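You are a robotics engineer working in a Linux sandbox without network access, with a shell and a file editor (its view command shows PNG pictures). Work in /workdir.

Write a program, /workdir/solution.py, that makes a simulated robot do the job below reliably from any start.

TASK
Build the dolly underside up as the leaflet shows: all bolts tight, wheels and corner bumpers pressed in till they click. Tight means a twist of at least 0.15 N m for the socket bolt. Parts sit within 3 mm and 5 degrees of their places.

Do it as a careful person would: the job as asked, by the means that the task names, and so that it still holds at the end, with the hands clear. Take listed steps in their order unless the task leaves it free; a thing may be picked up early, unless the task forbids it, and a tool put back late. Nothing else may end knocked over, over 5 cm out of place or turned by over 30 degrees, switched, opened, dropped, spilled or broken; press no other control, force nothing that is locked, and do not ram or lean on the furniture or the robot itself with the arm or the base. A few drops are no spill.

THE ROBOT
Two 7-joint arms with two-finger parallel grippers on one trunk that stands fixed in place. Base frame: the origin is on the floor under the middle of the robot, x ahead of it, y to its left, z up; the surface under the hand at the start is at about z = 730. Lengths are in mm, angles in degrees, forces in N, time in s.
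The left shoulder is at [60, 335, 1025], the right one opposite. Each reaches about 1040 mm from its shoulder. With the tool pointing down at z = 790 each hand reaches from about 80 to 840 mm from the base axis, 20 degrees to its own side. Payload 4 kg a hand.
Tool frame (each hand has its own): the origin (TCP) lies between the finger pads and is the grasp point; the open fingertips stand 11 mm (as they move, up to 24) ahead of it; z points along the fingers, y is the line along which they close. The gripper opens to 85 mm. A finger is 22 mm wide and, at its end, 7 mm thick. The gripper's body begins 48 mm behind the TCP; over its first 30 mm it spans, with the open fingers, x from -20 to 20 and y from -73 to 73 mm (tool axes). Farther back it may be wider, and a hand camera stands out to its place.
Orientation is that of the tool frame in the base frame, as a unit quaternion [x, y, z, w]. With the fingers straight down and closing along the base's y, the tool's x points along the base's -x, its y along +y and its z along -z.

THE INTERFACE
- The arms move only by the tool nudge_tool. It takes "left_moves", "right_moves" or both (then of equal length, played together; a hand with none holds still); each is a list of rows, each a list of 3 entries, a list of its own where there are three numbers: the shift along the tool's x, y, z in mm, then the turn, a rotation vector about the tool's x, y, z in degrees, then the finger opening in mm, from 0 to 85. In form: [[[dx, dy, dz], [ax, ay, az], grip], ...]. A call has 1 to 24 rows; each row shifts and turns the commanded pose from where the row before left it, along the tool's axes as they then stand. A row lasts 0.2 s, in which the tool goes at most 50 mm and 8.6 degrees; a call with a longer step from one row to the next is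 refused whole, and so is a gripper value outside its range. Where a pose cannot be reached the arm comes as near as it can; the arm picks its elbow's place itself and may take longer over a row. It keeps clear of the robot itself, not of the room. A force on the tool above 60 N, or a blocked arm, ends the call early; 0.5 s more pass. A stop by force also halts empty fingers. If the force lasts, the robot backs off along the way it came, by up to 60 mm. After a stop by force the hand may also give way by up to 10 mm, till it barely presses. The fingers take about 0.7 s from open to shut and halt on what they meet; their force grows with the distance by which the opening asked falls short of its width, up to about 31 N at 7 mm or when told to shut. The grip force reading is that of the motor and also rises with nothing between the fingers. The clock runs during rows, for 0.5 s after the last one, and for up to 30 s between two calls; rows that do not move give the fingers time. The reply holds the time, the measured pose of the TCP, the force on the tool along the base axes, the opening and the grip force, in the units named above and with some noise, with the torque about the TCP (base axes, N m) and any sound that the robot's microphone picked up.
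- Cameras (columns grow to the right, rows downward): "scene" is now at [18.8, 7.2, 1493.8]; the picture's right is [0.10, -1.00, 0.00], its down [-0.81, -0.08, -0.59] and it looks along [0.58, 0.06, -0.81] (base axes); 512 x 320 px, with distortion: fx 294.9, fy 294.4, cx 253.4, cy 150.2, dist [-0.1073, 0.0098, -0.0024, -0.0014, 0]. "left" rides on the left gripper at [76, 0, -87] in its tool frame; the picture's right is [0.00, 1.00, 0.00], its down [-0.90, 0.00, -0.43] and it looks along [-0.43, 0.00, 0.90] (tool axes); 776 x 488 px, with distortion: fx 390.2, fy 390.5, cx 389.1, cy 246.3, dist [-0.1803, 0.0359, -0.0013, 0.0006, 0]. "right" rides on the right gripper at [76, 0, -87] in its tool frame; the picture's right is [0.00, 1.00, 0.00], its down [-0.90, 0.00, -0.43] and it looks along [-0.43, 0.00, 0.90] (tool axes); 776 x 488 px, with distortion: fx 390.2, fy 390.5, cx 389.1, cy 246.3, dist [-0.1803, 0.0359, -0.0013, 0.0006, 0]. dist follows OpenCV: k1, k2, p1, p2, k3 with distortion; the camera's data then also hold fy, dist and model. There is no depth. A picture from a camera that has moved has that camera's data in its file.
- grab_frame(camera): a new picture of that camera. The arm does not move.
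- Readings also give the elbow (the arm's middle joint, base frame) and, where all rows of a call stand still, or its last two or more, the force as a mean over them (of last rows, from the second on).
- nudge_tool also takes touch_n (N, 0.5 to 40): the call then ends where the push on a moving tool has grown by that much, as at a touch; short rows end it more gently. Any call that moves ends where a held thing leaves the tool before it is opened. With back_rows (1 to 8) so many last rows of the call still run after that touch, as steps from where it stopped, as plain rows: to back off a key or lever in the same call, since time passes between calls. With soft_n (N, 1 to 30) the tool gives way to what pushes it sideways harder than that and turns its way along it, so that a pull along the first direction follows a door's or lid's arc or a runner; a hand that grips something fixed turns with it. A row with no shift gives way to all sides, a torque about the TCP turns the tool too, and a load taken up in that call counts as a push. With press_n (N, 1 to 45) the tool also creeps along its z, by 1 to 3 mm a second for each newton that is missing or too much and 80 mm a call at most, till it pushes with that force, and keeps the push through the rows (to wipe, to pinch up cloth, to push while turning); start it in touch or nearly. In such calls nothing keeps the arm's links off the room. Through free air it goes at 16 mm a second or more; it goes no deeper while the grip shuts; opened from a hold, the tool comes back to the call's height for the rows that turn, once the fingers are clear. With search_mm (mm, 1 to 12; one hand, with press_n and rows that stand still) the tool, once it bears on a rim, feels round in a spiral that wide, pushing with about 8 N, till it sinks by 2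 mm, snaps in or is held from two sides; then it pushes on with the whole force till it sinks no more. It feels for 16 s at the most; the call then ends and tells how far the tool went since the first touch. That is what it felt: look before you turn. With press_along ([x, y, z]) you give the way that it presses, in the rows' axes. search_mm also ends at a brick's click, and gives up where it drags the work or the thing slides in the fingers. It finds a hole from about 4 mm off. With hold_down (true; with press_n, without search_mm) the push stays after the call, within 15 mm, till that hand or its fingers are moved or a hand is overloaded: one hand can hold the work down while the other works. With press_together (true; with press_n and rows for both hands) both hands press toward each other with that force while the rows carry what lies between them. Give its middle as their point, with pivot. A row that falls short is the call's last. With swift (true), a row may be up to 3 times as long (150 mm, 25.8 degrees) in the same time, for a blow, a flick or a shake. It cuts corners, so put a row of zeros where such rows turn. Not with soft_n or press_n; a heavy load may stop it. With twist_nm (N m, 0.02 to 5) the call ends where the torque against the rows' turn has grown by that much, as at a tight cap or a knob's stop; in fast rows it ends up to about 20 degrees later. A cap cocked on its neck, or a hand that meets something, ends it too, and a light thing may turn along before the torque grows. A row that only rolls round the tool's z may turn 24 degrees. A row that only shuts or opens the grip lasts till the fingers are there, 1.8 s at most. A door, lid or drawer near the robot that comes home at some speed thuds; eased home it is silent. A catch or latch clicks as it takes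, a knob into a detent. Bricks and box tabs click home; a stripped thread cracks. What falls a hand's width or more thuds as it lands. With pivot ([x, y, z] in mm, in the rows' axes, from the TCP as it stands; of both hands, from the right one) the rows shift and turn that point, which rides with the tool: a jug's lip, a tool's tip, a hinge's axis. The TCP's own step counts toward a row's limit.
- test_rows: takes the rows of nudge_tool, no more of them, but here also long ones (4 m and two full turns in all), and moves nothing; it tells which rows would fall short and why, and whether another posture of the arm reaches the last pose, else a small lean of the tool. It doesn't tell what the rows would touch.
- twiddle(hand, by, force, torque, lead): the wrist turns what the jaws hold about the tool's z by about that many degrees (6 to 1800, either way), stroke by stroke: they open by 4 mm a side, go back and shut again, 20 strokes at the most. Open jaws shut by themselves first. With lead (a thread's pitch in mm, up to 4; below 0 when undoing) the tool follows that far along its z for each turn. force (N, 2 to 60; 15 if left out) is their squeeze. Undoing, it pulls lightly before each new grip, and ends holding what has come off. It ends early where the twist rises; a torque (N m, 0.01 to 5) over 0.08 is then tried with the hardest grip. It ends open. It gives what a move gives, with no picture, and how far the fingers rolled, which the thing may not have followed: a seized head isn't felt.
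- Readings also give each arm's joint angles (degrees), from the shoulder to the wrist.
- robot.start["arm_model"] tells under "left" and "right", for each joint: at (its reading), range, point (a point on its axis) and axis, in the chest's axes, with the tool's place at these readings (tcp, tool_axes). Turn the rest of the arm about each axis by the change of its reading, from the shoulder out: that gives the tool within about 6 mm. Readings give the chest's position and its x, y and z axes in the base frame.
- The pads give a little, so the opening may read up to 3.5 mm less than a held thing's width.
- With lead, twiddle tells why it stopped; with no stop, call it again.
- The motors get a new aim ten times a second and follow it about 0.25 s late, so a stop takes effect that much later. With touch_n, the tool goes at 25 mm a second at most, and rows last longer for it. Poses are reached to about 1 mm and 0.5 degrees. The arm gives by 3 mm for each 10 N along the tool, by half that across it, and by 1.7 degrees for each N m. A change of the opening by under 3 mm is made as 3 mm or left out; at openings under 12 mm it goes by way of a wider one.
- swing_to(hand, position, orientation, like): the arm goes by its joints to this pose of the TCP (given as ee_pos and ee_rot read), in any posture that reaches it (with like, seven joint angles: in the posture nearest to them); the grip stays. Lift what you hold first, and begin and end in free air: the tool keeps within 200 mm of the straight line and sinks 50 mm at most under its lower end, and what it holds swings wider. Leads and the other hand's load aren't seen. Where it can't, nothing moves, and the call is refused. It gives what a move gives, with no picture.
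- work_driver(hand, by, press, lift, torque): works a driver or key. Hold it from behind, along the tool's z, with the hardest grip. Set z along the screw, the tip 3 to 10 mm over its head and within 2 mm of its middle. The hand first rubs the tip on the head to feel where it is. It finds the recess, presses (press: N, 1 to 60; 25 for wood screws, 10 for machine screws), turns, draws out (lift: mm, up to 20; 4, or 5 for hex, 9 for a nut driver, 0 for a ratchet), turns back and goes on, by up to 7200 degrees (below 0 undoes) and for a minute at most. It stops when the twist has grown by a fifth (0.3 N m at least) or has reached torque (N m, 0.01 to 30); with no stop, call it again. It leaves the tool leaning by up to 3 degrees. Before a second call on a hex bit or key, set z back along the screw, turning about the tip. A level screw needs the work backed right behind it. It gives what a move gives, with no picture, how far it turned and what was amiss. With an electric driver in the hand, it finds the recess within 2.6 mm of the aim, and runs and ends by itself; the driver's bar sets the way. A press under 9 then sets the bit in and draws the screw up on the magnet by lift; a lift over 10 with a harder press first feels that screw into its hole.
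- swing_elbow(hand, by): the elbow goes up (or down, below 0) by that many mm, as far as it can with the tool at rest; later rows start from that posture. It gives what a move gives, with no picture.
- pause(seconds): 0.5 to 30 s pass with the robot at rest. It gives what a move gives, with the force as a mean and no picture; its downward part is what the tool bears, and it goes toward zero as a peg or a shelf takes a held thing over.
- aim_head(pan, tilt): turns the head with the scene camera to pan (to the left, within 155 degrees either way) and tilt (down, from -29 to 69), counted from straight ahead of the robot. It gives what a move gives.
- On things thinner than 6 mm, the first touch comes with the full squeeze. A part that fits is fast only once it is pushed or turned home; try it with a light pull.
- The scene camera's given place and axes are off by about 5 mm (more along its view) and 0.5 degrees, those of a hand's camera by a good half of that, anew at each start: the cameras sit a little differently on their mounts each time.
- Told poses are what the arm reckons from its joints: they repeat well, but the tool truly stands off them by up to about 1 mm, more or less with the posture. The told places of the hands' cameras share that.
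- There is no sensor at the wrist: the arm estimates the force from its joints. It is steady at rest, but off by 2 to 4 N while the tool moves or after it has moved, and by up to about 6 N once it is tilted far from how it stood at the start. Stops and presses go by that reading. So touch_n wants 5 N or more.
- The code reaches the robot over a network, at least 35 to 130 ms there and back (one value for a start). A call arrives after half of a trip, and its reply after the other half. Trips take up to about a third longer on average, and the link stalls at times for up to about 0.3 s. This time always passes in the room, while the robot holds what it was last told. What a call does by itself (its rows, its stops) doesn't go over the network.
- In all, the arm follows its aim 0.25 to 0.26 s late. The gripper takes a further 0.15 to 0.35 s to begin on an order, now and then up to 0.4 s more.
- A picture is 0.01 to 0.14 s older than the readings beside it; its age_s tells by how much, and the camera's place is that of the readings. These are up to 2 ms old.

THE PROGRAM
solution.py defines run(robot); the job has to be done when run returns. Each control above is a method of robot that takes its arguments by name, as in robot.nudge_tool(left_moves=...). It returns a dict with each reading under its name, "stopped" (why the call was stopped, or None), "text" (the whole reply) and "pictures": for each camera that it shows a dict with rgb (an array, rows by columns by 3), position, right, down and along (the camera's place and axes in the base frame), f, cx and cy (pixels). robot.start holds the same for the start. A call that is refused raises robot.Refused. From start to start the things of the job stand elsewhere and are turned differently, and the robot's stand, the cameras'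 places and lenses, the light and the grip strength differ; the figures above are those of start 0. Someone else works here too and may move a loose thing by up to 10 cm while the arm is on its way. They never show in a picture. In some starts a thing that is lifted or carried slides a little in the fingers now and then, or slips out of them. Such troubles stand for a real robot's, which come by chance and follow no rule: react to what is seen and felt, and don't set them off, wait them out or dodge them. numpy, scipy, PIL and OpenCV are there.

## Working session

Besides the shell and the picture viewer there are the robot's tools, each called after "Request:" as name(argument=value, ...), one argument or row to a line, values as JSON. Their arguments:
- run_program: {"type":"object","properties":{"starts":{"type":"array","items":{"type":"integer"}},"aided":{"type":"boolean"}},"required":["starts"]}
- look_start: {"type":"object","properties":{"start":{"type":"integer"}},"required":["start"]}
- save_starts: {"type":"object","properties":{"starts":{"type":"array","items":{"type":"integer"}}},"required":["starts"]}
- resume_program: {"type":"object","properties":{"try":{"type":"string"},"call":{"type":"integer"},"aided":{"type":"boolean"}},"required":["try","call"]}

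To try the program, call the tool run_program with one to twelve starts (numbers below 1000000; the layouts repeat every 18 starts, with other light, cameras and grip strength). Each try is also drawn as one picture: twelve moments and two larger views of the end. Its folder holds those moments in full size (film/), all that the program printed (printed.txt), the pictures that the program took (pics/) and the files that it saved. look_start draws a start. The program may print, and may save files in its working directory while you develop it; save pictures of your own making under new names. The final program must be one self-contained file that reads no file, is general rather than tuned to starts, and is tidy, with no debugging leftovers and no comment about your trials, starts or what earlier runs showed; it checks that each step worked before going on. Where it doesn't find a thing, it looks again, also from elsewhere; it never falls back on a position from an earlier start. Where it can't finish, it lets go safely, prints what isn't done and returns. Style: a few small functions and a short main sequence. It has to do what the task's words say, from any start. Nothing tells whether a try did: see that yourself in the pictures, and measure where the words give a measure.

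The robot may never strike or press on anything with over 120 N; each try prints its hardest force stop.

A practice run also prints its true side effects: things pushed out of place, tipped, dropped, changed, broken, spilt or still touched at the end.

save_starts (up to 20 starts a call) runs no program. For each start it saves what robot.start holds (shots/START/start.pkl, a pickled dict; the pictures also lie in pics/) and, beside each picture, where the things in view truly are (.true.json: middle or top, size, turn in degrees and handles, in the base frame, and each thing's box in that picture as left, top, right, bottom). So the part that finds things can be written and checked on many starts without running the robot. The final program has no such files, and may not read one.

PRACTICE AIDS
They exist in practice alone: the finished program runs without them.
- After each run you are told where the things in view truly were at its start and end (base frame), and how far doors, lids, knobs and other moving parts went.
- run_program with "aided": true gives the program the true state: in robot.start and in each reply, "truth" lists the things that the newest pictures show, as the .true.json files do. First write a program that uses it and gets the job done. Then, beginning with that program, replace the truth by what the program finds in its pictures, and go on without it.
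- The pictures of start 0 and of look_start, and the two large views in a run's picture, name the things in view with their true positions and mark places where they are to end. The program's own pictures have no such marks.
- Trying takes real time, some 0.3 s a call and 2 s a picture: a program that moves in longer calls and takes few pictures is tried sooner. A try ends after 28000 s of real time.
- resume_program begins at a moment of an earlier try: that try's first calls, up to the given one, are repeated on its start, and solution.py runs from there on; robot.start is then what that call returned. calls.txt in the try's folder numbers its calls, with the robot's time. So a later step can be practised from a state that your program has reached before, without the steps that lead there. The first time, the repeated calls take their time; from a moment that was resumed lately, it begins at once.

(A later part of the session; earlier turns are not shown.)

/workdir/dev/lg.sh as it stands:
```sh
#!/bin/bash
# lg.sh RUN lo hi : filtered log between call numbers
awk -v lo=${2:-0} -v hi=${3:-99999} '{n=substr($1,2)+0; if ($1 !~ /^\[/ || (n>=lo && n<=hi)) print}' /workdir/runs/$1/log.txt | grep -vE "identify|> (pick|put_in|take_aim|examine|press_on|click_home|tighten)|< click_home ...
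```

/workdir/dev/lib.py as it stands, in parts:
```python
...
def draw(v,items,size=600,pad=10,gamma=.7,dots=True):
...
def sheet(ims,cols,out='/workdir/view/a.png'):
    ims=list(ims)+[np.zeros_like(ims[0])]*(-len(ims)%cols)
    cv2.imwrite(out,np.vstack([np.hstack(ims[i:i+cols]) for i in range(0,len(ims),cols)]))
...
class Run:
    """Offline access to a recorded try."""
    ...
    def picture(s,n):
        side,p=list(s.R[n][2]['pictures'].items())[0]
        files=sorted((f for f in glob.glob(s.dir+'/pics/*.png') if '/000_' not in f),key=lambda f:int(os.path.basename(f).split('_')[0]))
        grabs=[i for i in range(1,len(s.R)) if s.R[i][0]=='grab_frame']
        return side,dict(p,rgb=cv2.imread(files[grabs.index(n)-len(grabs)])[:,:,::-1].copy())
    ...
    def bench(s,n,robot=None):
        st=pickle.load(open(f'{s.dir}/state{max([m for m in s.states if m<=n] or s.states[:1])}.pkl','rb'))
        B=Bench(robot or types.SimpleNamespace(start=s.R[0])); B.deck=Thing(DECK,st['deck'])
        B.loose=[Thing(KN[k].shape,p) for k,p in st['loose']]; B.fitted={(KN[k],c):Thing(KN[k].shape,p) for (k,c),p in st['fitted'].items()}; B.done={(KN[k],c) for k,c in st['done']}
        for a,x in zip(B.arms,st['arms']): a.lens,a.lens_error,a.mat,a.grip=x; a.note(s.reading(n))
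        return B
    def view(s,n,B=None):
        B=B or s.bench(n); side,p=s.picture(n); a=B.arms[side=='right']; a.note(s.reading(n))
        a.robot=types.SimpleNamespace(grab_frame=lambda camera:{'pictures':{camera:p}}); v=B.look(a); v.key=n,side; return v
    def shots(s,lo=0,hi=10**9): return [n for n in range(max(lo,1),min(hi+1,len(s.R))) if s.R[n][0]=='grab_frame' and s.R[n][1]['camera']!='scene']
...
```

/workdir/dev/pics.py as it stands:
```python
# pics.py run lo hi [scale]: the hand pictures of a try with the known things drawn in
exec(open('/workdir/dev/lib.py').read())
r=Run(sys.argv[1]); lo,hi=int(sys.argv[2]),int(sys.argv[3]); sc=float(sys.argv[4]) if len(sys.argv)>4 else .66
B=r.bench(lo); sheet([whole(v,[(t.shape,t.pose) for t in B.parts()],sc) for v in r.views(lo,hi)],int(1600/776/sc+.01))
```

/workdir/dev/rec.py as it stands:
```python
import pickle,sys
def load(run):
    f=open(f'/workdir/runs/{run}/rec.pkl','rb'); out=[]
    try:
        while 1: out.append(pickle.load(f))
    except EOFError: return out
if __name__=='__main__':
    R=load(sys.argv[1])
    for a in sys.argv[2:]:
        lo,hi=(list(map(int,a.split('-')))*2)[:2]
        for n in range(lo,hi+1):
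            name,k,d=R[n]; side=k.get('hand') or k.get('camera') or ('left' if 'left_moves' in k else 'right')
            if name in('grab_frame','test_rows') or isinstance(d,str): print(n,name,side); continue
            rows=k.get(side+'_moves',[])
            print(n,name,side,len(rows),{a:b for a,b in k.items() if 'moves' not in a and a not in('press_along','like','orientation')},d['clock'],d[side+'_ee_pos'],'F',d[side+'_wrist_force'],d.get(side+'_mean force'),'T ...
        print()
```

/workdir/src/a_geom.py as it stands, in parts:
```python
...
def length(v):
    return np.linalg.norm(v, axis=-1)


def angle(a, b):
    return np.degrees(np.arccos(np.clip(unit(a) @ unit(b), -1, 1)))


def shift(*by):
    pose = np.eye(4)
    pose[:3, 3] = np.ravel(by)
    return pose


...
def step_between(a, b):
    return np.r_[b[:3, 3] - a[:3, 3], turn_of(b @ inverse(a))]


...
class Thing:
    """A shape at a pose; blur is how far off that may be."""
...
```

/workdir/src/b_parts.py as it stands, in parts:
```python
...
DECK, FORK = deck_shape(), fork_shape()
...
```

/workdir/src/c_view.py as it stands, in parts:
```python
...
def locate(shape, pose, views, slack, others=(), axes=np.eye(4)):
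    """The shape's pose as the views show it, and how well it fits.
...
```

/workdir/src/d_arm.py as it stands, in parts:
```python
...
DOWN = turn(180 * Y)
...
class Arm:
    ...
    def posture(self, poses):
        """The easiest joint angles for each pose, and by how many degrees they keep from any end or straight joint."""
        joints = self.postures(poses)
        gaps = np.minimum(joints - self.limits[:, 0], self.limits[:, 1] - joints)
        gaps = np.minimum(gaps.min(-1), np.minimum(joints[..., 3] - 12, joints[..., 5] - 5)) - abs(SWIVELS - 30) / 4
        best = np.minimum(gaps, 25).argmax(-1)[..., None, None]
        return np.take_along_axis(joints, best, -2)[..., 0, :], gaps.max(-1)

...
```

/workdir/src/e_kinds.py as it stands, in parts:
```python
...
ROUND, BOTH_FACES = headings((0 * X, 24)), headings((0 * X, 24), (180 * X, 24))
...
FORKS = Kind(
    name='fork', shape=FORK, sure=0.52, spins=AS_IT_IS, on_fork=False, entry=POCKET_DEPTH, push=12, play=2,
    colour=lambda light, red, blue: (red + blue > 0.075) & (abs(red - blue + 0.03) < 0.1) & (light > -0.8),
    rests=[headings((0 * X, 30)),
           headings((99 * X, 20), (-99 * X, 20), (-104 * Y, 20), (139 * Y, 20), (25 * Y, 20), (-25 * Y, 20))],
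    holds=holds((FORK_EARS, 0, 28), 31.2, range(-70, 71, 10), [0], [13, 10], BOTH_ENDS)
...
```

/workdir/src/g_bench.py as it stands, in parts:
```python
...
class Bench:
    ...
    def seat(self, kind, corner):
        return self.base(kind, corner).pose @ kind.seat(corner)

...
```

```bash
cd /workdir && python - <<'E'
exec(open('dev/lib.py').read())
r=Run('014_start3'); B=r.bench(60)
best=[]
for n in r.shots():
    side,p=list(r.R[n][2]['pictures'].items())[0]
    pos=np.array(p['position']); al=np.array(p['along'])
    t=np.array([765,-60,900.])-pos
    best.append((angle(t,al)+length(t)/30,n,angle(t,al),length(t)))
best.sort(); print(best[:6])
ims=[r.picture(n)[1]['rgb'][:,:,::-1] for _,n,*_ in best[:4]]
sheet(ims,2)
E
```

```text
[(np.float64(41.185465228422075), 500, np.float64(27.079401520451192), np.float64(423.1819112391266)), (np.float64(41.694265065877076), 492, np.float64(27.64953295736038), np.float64(421.341963255501)), (np.float64(42.56464616372751), 489, np.float64(28.538820777042496), np.float64(420.7747616005504)), (np.float64(42.99197347792049), 570, np.float64(28.99594983626506), np.float64(419.88070924966297)), (np.float64(44.8256405718191), 21, np.float64(31.326545951973088), np.float64(404.9728385953803)), (np.float64(45.35016230367059), 684, np.float64(31.485980635309005), np.float64(415.9254500508475))]
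```

View /workdir/view/a.png

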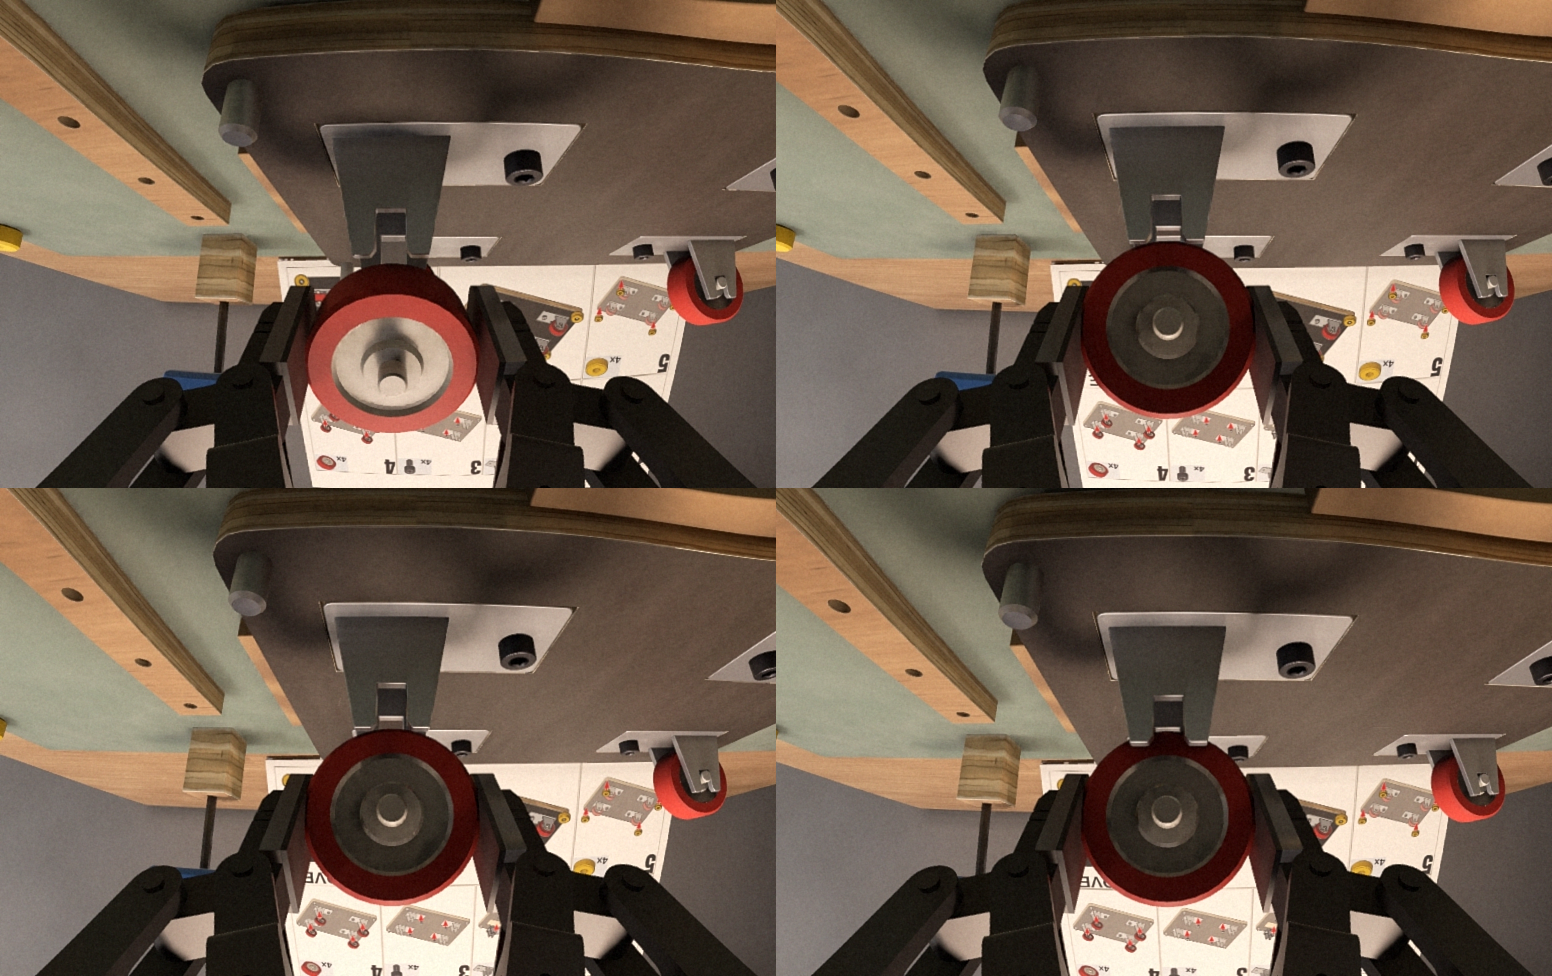

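```bash
cd /workdir && dev/lg.sh 014_start3 644 | grep -E "bumper|TROUBLE|press_n|pick" | cut -c1-150; echo; dev/lg.sh 014_start0 120 260; echo; dev/lg.sh 014_start1 50 260 | cut -c1-180
```

```text
[648 1625] right {'press_n': 45} [633.4, -141.6, 799.8] F [-19.0, -8.6, 45.9] w 0.0 
[649 1626] > install bumper (1,1)
[660 1642] TROUBLE the fingers closed on nothing
[660 1642] > recover bumper (1,1) 0
[710 1697] locate bumper 0.15 [-0.8 -0.5 -0.4 0.3 -0.1 -0.1]
[710 1697] locate bumper 0.09 [0.8 -0.7 -0.2 -0.2 0.5 -0. ]
[710 1697] > install bumper (1,1)
[725 1726] < pick w 31.9 miss [-0.3 0. 0. ]
[728 1730] locate bumper 0.63 [0.4 -0.1 -0.3 0.3 1.3 1.7]
[731 1736] left {'press_n': 16} [636.2, 146.5, 787.9] F [-4.0, 2.2, 16.2] w 35.3 heard: snap
[737 1746] left {'press_n': 38} [632.0, 143.9, 800.3] F [-15.4, 6.1, 35.8] w 0.0 
[742 1754] left {'press_n': 45} [632.7, 143.3, 800.4] F [-16.4, 7.9, 47.4] w 0.0 
[743 1755] > install bumper (-1,-1)
[757 1779] < pick w 32.5 miss [-0.2 0. 0.2]
[760 1782] locate bumper 0.72 [-0.2 0.5 1.3 0.4 -0.6 0.3]
[763 1788] right {'press_n': 16} [438.1, -142.6, 788.6] F [-4.5, -3.1, 15.5] w 36.1 heard: snap
[769 1798] right {'press_n': 38} [436.6, -142.9, 799.8] F [-11.1, -7.6, 39.1] w 0.0 
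[774 1806] right {'press_n': 45} [437.1, -142.5, 799.9] F [-12.5, -9.2, 46.5] w 0.0 
[775 1807] > install bumper (-1,1)
[787 1824] < pick w 31.6 miss [-0.3 0. 0.3]
[790 1828] locate bumper 0.65 [0.7 0.5 0. 0.5 -0.8 -0. ]
[793 1834] right {'press_n': 16} [437.7, 143.0, 787.7] F [-4.5, -5.6, 16.8] w 34.7 heard: snap
[799 1844] right {'press_n': 38} [437.3, 143.5, 800.0] F [-9.4, -14.7, 39.0] w 0.0 
[804 1852] right {'press_n': 45} [437.3, 143.1, 799.9] F [-10.1, -16.5, 45.8] w 0.0 

[122 184] locate fork 0.50 [-2.4 0.7 3.5 0.3 4. -0.7]
[122 184] locate deck 0.71 [0.2 0.1 0.2 -0. -0. 0.2]
[125 185] locate fork 0.51 [-0.2 -0. 0.4 0. -0.2 -0. ]
[125 185] locate deck 0.70 [-0.1 0. -0.1 0. -0.1 0.2]
[128 191] right {'press_n': 12} [528.2, -58.1, 793.0] F [-0.7, 1.2, 5.5] w 31.0 
[130 194] < put_in False
[133 196] locate fork 0.51 [0.6 0.9 -1.1 -1.2 -0. 0.4]
[133 196] < seated [528. -35.1 753.9]
[133 196] > install fork (-1,1)
[133 196] < choose Plan(left 7.5 at [773.1 323.7 752.5] tilt 11>10 w31.2 hold [24.6 0. 34.4] to [526.8 136.5 754.9])
[137 205] test_rows left hand would fall short: row 16 (row 16: joint 4 at its end (1 is at the shoulder); short by 6.0 mm and 4.0 degrees; another posture of the arm reaches the last pose)
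[139 219] swing_to left {} [727.2, 312.1, 959.5] F [1.0, 1.4, -1.2] w 44.3 
[141 221] < examine [772.8 324.1 753.3]/2
[142 221] test_rows left hand would fall short: row 1, 2, 3, 4 (row 1: joint 4 at its end (1 is at the shoulder); short by 25.0 mm and 0.0 degrees; another posture of the arm reaches the last pose)
[144 223] REFUSED swing_to it found no way there; nothing moved
[144 223] TROUBLE it found no way there; nothing moved
[144 223] > recover fork (-1,1) 0
[195 283] locate fork 0.23 [-0.5 -1.1 0.5 1.9 -2. 0.3]
[195 283] < seated None
[195 283] stock wh[692.7 466.7 758.5]/2 wh[517.9 485.3 758.4]/1 wh[373.8 294.8 758.4]/2 wh[449.4 289.9 758.4]/1 bu[394.6 -130.5 750.3]/3 bu[608. -295.4 752. ]/9 bu[382.1 -31.5 750.3]/3 bu[385.5 -217.7
[195 283] > install fork (-1,1)
[204 324] < examine [773.1 323. 752.3]/1
[204 324] TROUBLE no fork can be got at
[204 324] > recover fork (-1,1) 25
[255 384] locate fork 0.20 [-0.2 -1.2 0.8 2.3 -1.1 0.4]
[255 384] < seated None
[255 384] stock wh[449.3 290.2 758.4]/1 wh[518.1 485.4 758.4]/1 wh[692.9 466.7 758.5]/2 wh[374.2 295.1 758.4]/2 bu[382.3 -31.5 750.6]/4 bu[607.6 -295.5 751. ]/5 bu[394.6 -130.4 749.5]/0 bu[385.8 -217.
[255 384] > install fork (-1,1)
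[255 384] < choose Plan(left 8.7 at [773.1 323.6 752.7] tilt 12>10 w31.2 hold [24.6 0. 34.4] to [526.8 136.5 754.9])
[258 415] test_rows left hand would fall short: row 16 (row 16: joint 4 at its end (1 is at the shoulder); short by 5.0 mm and 2.0 degrees; another posture of the arm reaches the last pose)
[260 428] swing_to left {} [727.5, 312.5, 960.0] F [1.3, 1.4, -1.6] w 43.2 

[54 66] < calibrate ([683.8 100.7 760. ],0.49) [-2. 3.6 1.5 -0.4 0. -0.5]
[54 66] stock wh[842. 524.9 747.2]/21 wh[638.4 523.4 758.1]/1 wh[468.7 291.5 758.4]/2 wh[529.9 217.5 758.4]/1 bu[646.9 -261. 751.1]/5 bu[486.1 -67.6 750. ]/1 bu[486.1 -1.6 750.1]/2
[54 66] > install fork (1,-1)
[54 66] < choose Plan(left 4.2 at [715.5 320.4 763.9] tilt 40>40 w31.2 hold [33.3 0. 18.9] to [742.6 14.3 755.1])
[62 97] < examine [716.1 320.6 763.7]/1
[68 107] < pick w 31.2 miss [-0.4 0. -0.3]
[72 116] locate fork 0.59 [-0. 0.3 0.8 -0.3 0.4 -0.5]
[72 116] locate deck 0.68 [0.8 -0.5 0. 0. 0. -0.2]
[75 121] left {'press_n': 12} [743.6, 0.6, 790.2] F [-2.9, 3.6, 11.6] w 31.2 
[77 124] < put_in False
[80 126] locate fork 0.67 [0.8 -1.4 -0.5 -0.2 0.3 -0.2]
[80 126] < seated [743.3 12.9 754.6]
[80 126] > install fork (1,1)
[80 126] < choose Plan(left 3.0 at [483.2 498.6 763.9] tilt 9>10 w31.2 hold [-14.8 0. 41.4] to [742.3 186.3 754.9])
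[86 132] < examine [483.4 498.6 763.3]/0
[92 142] < pick w 30.8 miss [0.1 0. -0.3]
[95 145] locate fork 0.65 [-1.1 0.1 2.6 -0.6 -1. 0.7]
[95 145] locate deck 0.74 [0.6 0. 0.1 0.2 0.1 -0.2]
[98 151] left {'press_n': 12} [744.2, 208.3, 796.8] F [-3.8, -0.4, 10.9] w 30.8 
[100 154] < put_in False
[103 155] locate fork 0.46 [-0. 0.2 0.7 1.4 -5.2 -0.8]
[103 155] < seated [744.3 187.1 755.7]
[103 155] > install fork (-1,-1)
[103 155] < choose Plan(left 2.6 at [500.1 389.8 764. ] tilt 11>10 w31.2 hold [24.6 0. 34.4] to [626.6 14.2 755.1])
[109 162] < examine [499.7 389.9 763.6]/0
[115 172] < pick w 30.8 miss [0.5 0. -0.1]
[118 177] locate fork 0.63 [-1. 0.5 1.5 -0.4 -0.1 0.2]
[118 177] locate deck 0.76 [1.4 -0.1 0.1 0.1 0.1 -0.2]
[121 183] left {'press_n': 12} [628.2, -4.2, 793.6] F [-2.3, 1.9, 11.5] w 30.8 
[123 186] < put_in False
[126 188] locate fork 0.73 [1.2 -1.1 -0.5 0.1 0.3 0. ]
[126 188] < seated [627.7 13.1 754.5]
[126 188] > install fork (-1,1)
[126 188] < choose Plan(left 6.2 at [857.1 372.4 752.4] tilt 34>35 w26 hold [-18.9 20. 38.8] to [626.3 186.2 754.9])
[132 194] < examine [857.1 372.1 752.5]/2
[138 204] < pick w 27.6 miss [0.4 0. 0.3]
[141 209] locate fork 0.65 [-1.6 0.3 1.1 -0.8 0.8 -0.6]
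[141 209] locate deck 0.74 [1.1 -0.8 0.5 0. 0.3 -0.2]
[144 214] left {'press_n': 12} [621.6, 204.9, 798.3] F [-3.8, 1.8, 11.9] w 27.6 
[146 217] < put_in False
[149 219] locate fork 0.47 [0.6 -1.3 1.5 1. -4.7 -1.3]
[149 219] < seated None
[149 219] TROUBLE the fork is not in its seat
[149 219] > recover fork (-1,1) 0
[199 275] locate fork 0.52 [1.5 -0.3 0.8 0.7 0.3 -0. ]
[199 275] < seated [627.7 186.1 755.7]
[199 275] stock wh[638.3 523.5 758.1]/1 wh[842.2 525.1 746.8]/21 wh[529.6 217.4 758.4]/1 wh[468.5 291.2 758.3]/1 bu[486.1 -1.8 750. ]/1 bu[486.1 -67.4 750.7]/4 bu[646.9 -261.1 751.
[199 275] > install fork (-1,1)
[199 275] > install bolt (1,-1)
[199 275] < choose Plan(right 5.8 at [546.5 -201.4 749.1] tilt 6>65 w13 hold [-9.6 0. 21.5] to [742.6 41.4 767.1])
[205 299] < examine [545.5 -199.9 748.9]/72
[211 309] < pick w 12.8 miss [0. 0. -0.4]
[214 314] locate bolt 0.55 [-0.6 0.1 0.7 0.2 2.2 0.4]
[214 314] locate fork 0.46 [0.3 0.7 -0.5 -0.1 0.2 -0.6]
[217 320] right {'press_n': 8} [730.4, 50.2, 794.9] F [2.0, -0.4, 7.4] w 12.8 
[218 323] right {'press_n': 8, 'search_mm': 3} [729.6, 49.5, 787.1] F [2.2, -0.7, 4.5] w 12.8 went: [-0.8, -0.7, -8.1] | stop: it sank and bears again, or is held from two sides; t
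[220 326] < put_in False
[220 326] TROUBLE no hand can get over that place
[220 326] > recover bolt (1,-1) 0
```

```bash
cd /workdir && python - <<'E'
exec(open('dev/lib.py').read())
r=Run('014_start1'); B=r.bench(230)
a=B.arms[0]; print(a.links,a.shoulder,a.limits.tolist())
for run in ['014_start0','014_start1','014_start2','014_start3']:
    R=Run(run).R
    J=np.array([d[s+'_joint angles'] for _,_,d in R[1:] if not isinstance(d,str) and 'left_ee_pos' in d for s in('left','right')]); print(run,J.min(0),J.max(0))
for arm in B.arms:
  for p in [(744,41,788),(744,41,868),(744,-45,788),(744,159,788)]:
    T=shift(p)@ROUND[::3]@DOWN
    j,l=arm.posture(T); print(arm.side,p,l,j[l.argmax()])
print(r.R[137][2]['text'] if 0 else Run('014_start0').R[137][2]['text'])
print(Run('014_start0').R[140][2]['text'])
E
for i in $(seq 0 17); do python - $i <<'E'
import sys,json,glob
import pickle
d=pickle.load(open(f'/workdir/shots/{sys.argv[1]}/start.pkl','rb'))
hk=[t['centre'] for f in glob.glob(f'/workdir/shots/{sys.argv[1]}/pics/*.true.json') for t in json.load(open(f))['things'] if t['name']=='hex key'][:1]
print(sys.argv[1],hk,d['chest position'],end=' | ')
E
done
```

```text
[420.75 314.42 309.5 ] [  58.9  335.4 1024.7] [[-175.0, 175.0], [-126.0, 126.0], [-175.0, 175.0], [2.0, 145.0], [-175.0, 175.0], [-117.0, 117.0], [-175.0, 175.0]]
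014_start0 [ -79.5   12.  -114.8   16.7  -20.3   29.3 -132.5] [ 46.5  71.7  49.2 115.2  91.1 107.9 175.2]
014_start1 [ -79.1   20.2 -108.2   17.5   -1.6   19.3 -123.7] [ 45.   81.3 -14.5 119.7 114.5 107.4 147.7]
014_start2 [ -79.1   18.7 -124.5   18.2   -0.3   35.3 -110.9] [ 39.9 104.9 -25.5 106.2 154.3 107.4 148.2]
014_start3 [ -81.     7.5  -81.6   44.3  -48.4    6.  -164.6] [ 94.4  99.4  55.7 118.3  84.9  83.7 173.4]
left (744, 41, 788) [-11.4 -11.4 -11.4 -11.4 -11.4 -11.4 -11.4 -11.4] [ 23.12  84.2  -30.01   0.6   29.98  95.28 156.57]
left (744, 41, 868) [-11.4 -11.4 -11.4 -11.4 -11.4 -11.4 -11.4 -11.4] [ 23.12  78.2  -30.03   0.6   29.97 101.28 111.57]
left (744, -45, 788) [-11.4 -11.4 -11.4 -11.4 -11.4 -11.4 -11.4 -11.4] [ 28.91  84.47 -30.01   0.6   29.98  95.01 150.79]
left (744, 159, 788) [17.67 17.67 17.67 17.67 17.67 17.67 17.67 17.04] [  7.88  73.24 -31.3   29.67  30.23  81.12 157.04]
right (744, 41, 788) [-11.4 -11.4 -11.4 -11.4 -11.4 -11.4 -11.4 -11.4] [ 28.63  84.46 -30.01   0.6   29.98  95.02 151.07]
right (744, 41, 868) [-11.4 -11.4 -11.4 -11.4 -11.4 -11.4 -11.4 -11.4] [ 28.63  78.72 -30.03   0.6   29.97 100.76 151.07]
right (744, -45, 788) [-11.4 -11.4 -11.4 -11.4 -11.4 -11.4 -11.4 -11.4] [ 22.81  84.19 -30.01   0.6   29.98  95.29  21.88]
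right (744, 159, 788) [-11.4 -11.4 -11.4 -11.4 -11.4 -11.4 -11.4 -11.4] [ 35.66  84.85 -30.01   0.6   29.99  94.63   9.04]
left hand would fall short: row 16 (row 16: joint 4 at its end (1 is at the shoulder); short by 6.0 mm and 4.0 degrees; another posture of the arm reaches the last pose)
clock: 220.8
left_ee_pos: [727.0, 312.9, 840.6]
left_ee_rot: [0.72, 0.687, -0.07, 0.068]
left_wrist_force: [1.4, 0.4, -0.8]
left_torque: [0.02, 0.23, -0.09]
left_grip_width: 44.3
left_grasp_force: 0.2
left_joint angles: [-12.7, 63.8, -28.9, 44.0, 15.0, 76.0, -92.1]
left_elbow: [426.0, 419.0, 1213.0]
right_ee_pos: [400.5, -500.2, 1030.3]
right_ee_rot: [0.341, 0.94, -0.002, -0.001]
right_wrist_force: [-0.4, 0.7, -0.3]
right_torque: [-0.13, 0.01, -0.09]
right_grip_width: 44.3
right_grasp_force: 0.0
right_joint angles: [-46.8, 12.9, -25.1, 96.2, 5.9, 72.3, 160.6]
right_elbow: [118.0, -401.2, 1435.9]
left joints allow a turn about the tool's z of: [280.0, -90.0]
chest position: [-0.2, 0.0, 1025.0]
chest axes: [[1.0, 0.0, 0.0], [0.0, 1.0, 0.0], [0.0, 0.0, 1.0]]
head pan, tilt: [5.4, 54.0]
0 [] [-0.2, 0.0, 1025.0] | 1 [] [-0.1, 0.1, 1024.7] | 2 [] [0.0, 0.1, 1024.8] | 3 [] [-0.2, 0.0, 1024.8] | 4 [] [0.1, 0.2, 1024.8] | 5 [] [-0.1, 0.0, 1024.8] | 6 [] [0.2, -0.1, 1024.9] | 7 [] [-0.0, 0.0, 1024.8] | 8 [] [-0.1, 0.1, 1024.8] | 9 [[780.0, -135.0, 805.0]] [0.1, 0.1, 1024.9] | 10 [] [0.2, 0.0, 1024.6] | 11 [] [-0.1, -0.0, 1024.9] | 12 [] [0.0, -0.1, 1024.8] | 13 [] [-0.1, 0.0, 1024.8] | 14 [] [-0.0, -0.0, 1024.7] | 15 [] [0.0, 0.1, 1024.7] | 16 [[580.0, -135.0, 805.0]] [0.1, -0.1, 1024.8] | 17 [] [0.0, 0.0, 1025.0] | 
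```

```bash
cd /workdir && dev/lg.sh 014_start3 649 726 | cut -c1-250; python dev/rec.py 014_start3 656-660; python dev/pics.py 014_start3 650 660 1; dev/lg.sh 014_start2 54 290 | cut -c1-180
```

```text
[649 1626] < press_on (right,-0.48,False)
[649 1626] > install bumper (1,1)
[649 1626] < choose Plan(right 5.5 at [517.7 -402.9 750.6] tilt 12>15 w34 hold [-6. 0. 20.] to [632.3 143.6 768. ])
[655 1634] < examine [518.1 -402.9 751. ]/4
[660 1642] TROUBLE the fingers closed on nothing
[660 1642] > recover bumper (1,1) 0
[710 1697] locate bumper 0.15 [-0.8 -0.5 -0.4 0.3 -0.1 -0.1]
[710 1697] locate bumper 0.09 [0.8 -0.7 -0.2 -0.2 0.5 -0. ]
[710 1697] < seated None
[710 1697] stock bu[484.2 -319.4 751. ]/4 bu[381. -458.5 746.3]/34 bu[366.1 -322.4 750.2]/1
[710 1697] > install bumper (1,1)
[710 1697] < choose Plan(left 5.5 at [366.1 -322.4 750.2] tilt 14>15 w34 hold [0. 0. 20.] to [632.3 143.6 768. ])
[719 1716] < examine [366.6 -322.1 750.5]/3
[725 1726] < pick w 31.9 miss [-0.3 0. 0. ]
656 test_rows right
657 nudge_tool right 4 {} 1636.5 [519.8, -405.9, 810.6] F [-2.6, -0.1, -0.7] None T [0.16, -0.43, -0.06] w 45.9 0.0 
658 nudge_tool right 9 {'touch_n': 10} 1638.9 [520.7, -406.5, 780.2] F [-2.8, -0.2, -1.6] None T [0.09, -0.4, 0.03] w 45.9 0.0 
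659 nudge_tool right 4 {'touch_n': 10} 1640.3 [519.6, -406.1, 771.1] F [-3.7, -0.6, -0.2] None T [0.17, -0.59, -0.12] w 45.9 0.1 
660 nudge_tool right 1 {} 1642.3 [519.7, -406.0, 771.3] F [-3.9, -0.3, -0.3] [-3.88, -0.32, -0.35] T [0.1, -0.6, -0.09] w 0.0 25.8 

[54 64] < calibrate ([684. 100.7 759.9],0.58) [0.5 -2.7 -5.6 0. -0.1 -0.3]
[54 64] stock wh[587.8 328.6 758.4]/0 wh[547.3 519.9 758.4]/1 wh[721.8 560.7 748.8]/21 wh[480.5 198.3 758.7]/2 bu[484.7 -70.4 750.4]/3 bu[493.8 -295.4 750.5]/3 bu[606.1 -195.5 751.
[54 64] > install fork (1,-1)
[54 64] < choose Plan(left 4.4 at [698. 365.9 763.8] tilt 41>40 w31.2 hold [33.3 0. 18.9] to [742.5 14.6 755. ])
[62 90] < examine [697.9 367.3 763.6]/0
[68 100] < pick w 30.7 miss [0.2 0. -0.4]
[72 107] locate fork 0.53 [0.1 0.4 -0.3 -0. 0.1 -0.3]
[72 107] locate deck 0.65 [0.7 -0.4 0.4 -0. -0.1 -0.1]
[75 113] left {'press_n': 12} [743.4, -0.4, 790.5] F [-3.1, 0.8, 11.6] w 30.7 
[77 115] < put_in False
[80 117] locate fork 0.62 [1.1 -0.9 0.3 -0.2 0.1 0.2]
[80 117] < seated [743.5 13.7 755.2]
[80 117] > install fork (1,1)
[80 117] < choose Plan(left 3.0 at [522.1 421.4 764.3] tilt 9>10 w31.2 hold [-14.8 0. 41.4] to [742.1 186.6 754.9])
[86 122] TROUBLE the fork is not where it was
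[86 122] > recover fork (1,1) 0
[137 181] locate fork 0.23 [-1.3 -1. 1. 1.5 -4.1 0.7]
[137 181] < seated None
[137 181] stock wh[722. 561. 748.2]/21 wh[587.8 328.5 758.5]/1 wh[547.3 520. 758.4]/1 wh[480.6 198.3 758.7]/2 bu[484.6 -70.5 750. ]/1 bu[606.3 -195.7 750.8]/4 bu[493.4 -295.6 750.3
[137 181] > install fork (1,1)
[137 181] < choose Plan(left 3.1 at [790.8 335.4 764.1] tilt 19>20 w31.2 hold [-9.2 0. 43.5] to [742.1 186.6 754.9])
[145 208] < examine [790.9 335.5 763.5]/0
[151 218] < pick w 30.7 miss [-0.4 0. -0.2]
[155 226] locate fork 0.57 [-0.1 0.2 1. -0.8 -0.7 0.4]
[155 226] locate deck 0.66 [0.2 -0.7 0.5 -0. -0.1 -0.4]
[158 232] left {'press_n': 12} [743.7, 208.9, 795.4] F [-3.0, -1.1, 11.9] w 30.7 
[160 234] < put_in False
[163 236] locate fork 0.47 [1.1 -0.3 0.8 0.9 -0.8 -1. ]
[163 236] < seated [743.6 186.6 755.6]
[163 236] > install fork (-1,-1)
[163 236] < choose Plan(left 2.6 at [504.4 325.5 763.8] tilt 0>0 w31.2 hold [-20. 0. 38.3] to [626.5 14.4 755. ])
[169 240] < examine [504.4 324.6 763.7]/0
[175 250] < pick w 31.2 miss [0.7 0. -0.1]
[178 255] locate fork 0.47 [-0.5 0.6 1.6 0.1 -1.6 0.3]
[178 255] locate deck 0.69 [0.3 0.1 -0. 0. 0. -0.1]
[181 261] left {'press_n': 12} [627.5, -4.9, 792.9] F [-5.8, 1.5, 10.6] w 30.7 
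[183 263] < put_in False
[186 265] locate fork 0.52 [0.9 0.9 -1.6 -0.1 -0.3 -0.1]
[186 265] < seated [627.5 15.2 753.5]
[186 265] > install fork (-1,1)
[192 270] < examine [826.4 531.5 762.4]/1
[192 270] < choose Plan(left 7.4 at [826.4 531.5 762.4] tilt 55>55 w26 hold [-27. -20. 30.7] to [710. -239.5 742.1])
[199 280] < examine [825.7 530.9 762.5]/1
[205 289] < pick w 28.1 miss [-0.4 0. -0.1]
[205 289] > lay_down left [710. -239.5 742.1]
[211 300] < choose Plan(left 4.4 at [709.9 -239.7 763.7] tilt 50>50 w31.2 hold [-8.6 0. 43.6] to [626.1 186.4 754.9])
[217 306] < examine [709.1 -238.8 763.7]/0
[223 316] < pick w 30.7 miss [-0.3 0. -0.2]
[226 320] locate fork 0.49 [0.4 0.5 -0.4 0.4 -1.9 0.3]
[226 320] locate deck 0.69 [0.4 -0.6 0.5 0. -0. -0.2]
[229 326] left {'press_n': 12} [627.8, 213.5, 789.2] F [-3.9, -0.2, 11.4] w 30.7 
[231 329] < put_in False
[234 330] locate fork 0.62 [1.3 -2.2 -1. -0. 0.1 -0.1]
[234 330] < seated None
[234 330] TROUBLE the fork is not in its seat
[234 330] > recover fork (-1,1) 0
[284 384] locate fork 0.42 [1.1 -0.4 0.1 -0.2 1.5 0.6]
[284 384] < seated [626.7 185.8 755.1]
[284 384] stock wh[588. 328.6 758.5]/1 wh[722.2 561.4 747.8]/21 wh[547.3 519.9 758.4]/1 wh[481. 198.2 758.6]/2 bu[484.6 -70.6 750.1]/2 bu[493.4 -295.6 750.3]/2 bu[606.6 -195.6 750.
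[284 384] > install fork (-1,1)
[284 384] > install bolt (1,-1)
[284 384] < choose Plan(left 6.3 at [539.7 156.1 748.4] tilt 8>65 w13 hold [-9.6 0. 22.8] to [742.4 41.6 766.9])
```

View /workdir/view/a.png

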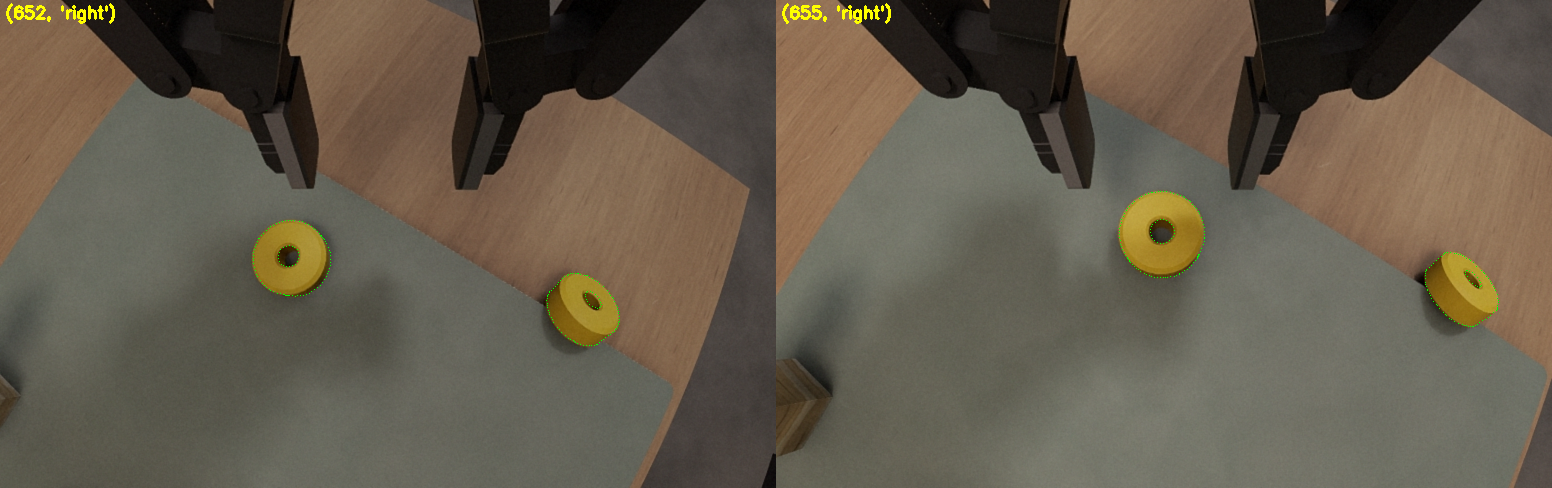

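```bash
cd /workdir && python - <<'E'
exec(open('dev/lib.py').read())
ims=[]
for run,n,c in [('014_start2',163,(1,1)),('014_start2',234,(-1,1)),('014_start1',103,(1,1)),('014_start1',149,(-1,1)),('014_start1',80,(1,-1)),('014_start1',126,(-1,-1))]:
    r=Run(run); B=r.bench(n-1); v=r.view(n,B); ims.append(draw(v,[(FORK,B.seat(FORKS,c))],520,pad=25))
sheet(ims,3)
E
```

```text
(no output)
```

View /workdir/view/a.png

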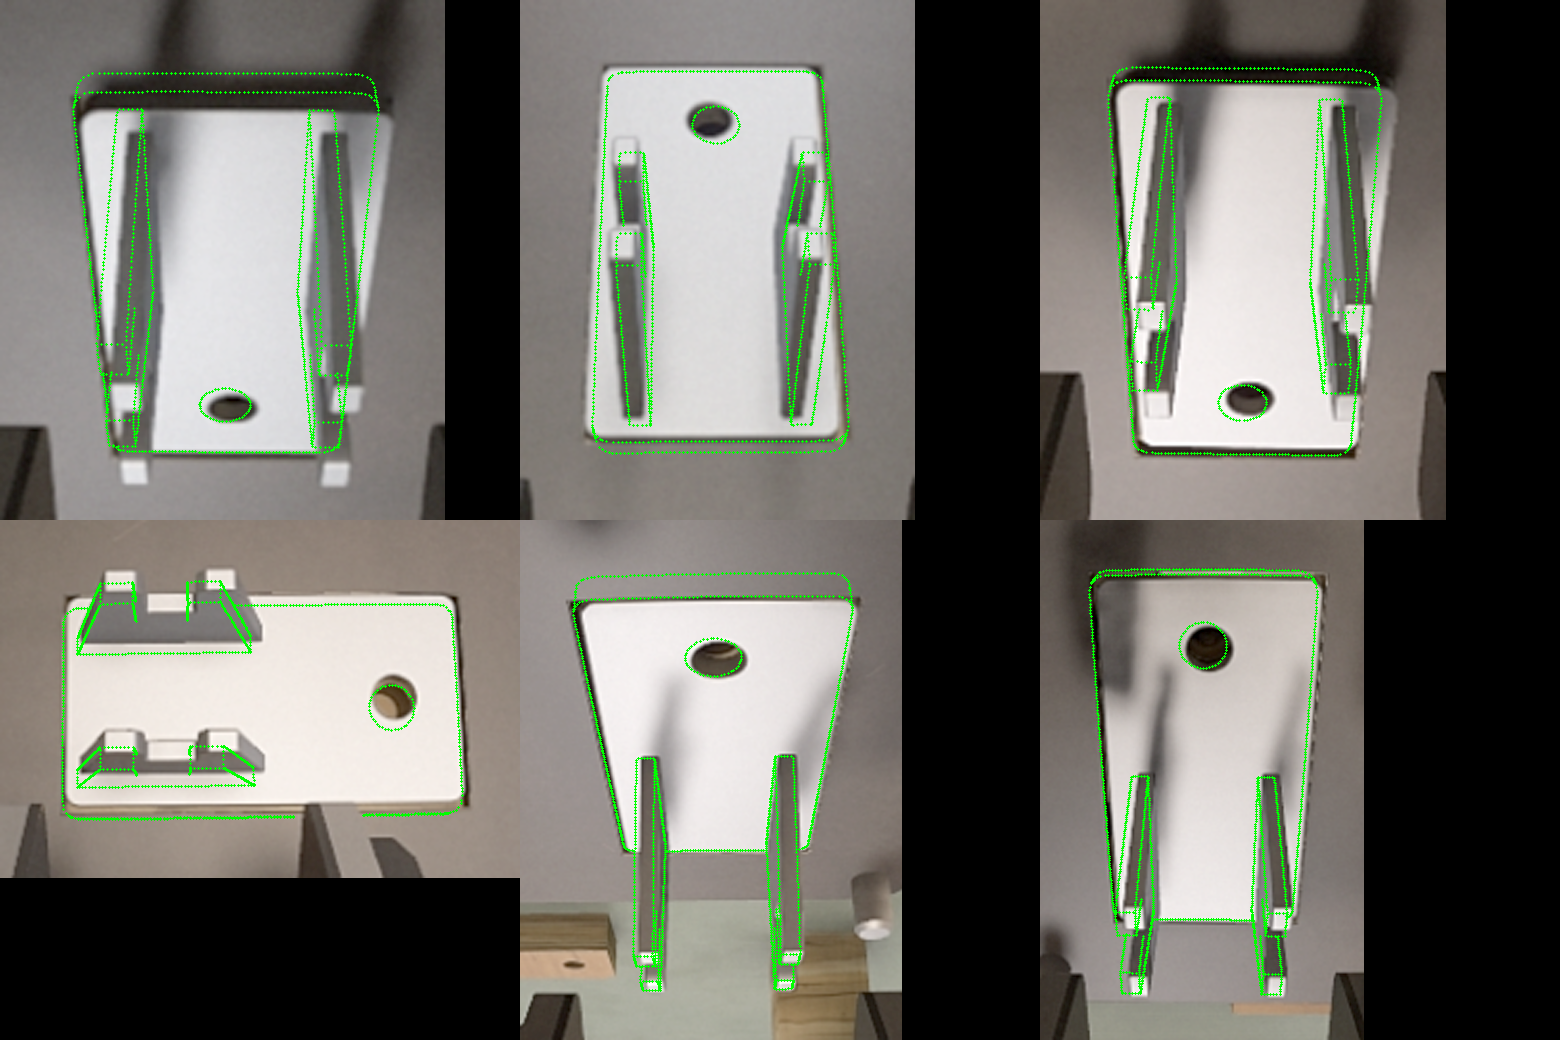

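```bash
cd /workdir && python - <<'E'
exec(open('dev/lib.py').read())
r=Run('014_start3'); B=r.bench(430)
ims=[]
for n,c in [(570,(-1,-1)),(423,(1,-1)),(603,(-1,1))]:
    B=r.bench(n); v=r.view(n,B); T=B.seat(FORKS,c)
    T,m=locate(FORK,T,[v],(1.5,1.5,1.5,.2,.2,.5),[Thing(DECK,B.deck.pose,-1)]); print(m,step_between(B.seat(FORKS,c),T))
    ims.append(draw(v,[(FORK,T)],780,pad=8,gamma=.5))
    if n==570: ims.append(draw(v,[(FORK,T)],780,pad=8,gamma=.5,dots=False))
sheet(ims,2)
E
```

```text
0.5190900199621303 [ 0.16 -0.6   1.42 -0.28 -0.3  -0.47]
0.43813097617695956 [-0.47 -1.07  2.5  -0.01  0.25  0.13]
0.4362217692287125 [-2.24 -1.53  2.9   0.02 -0.05  0.05]
```

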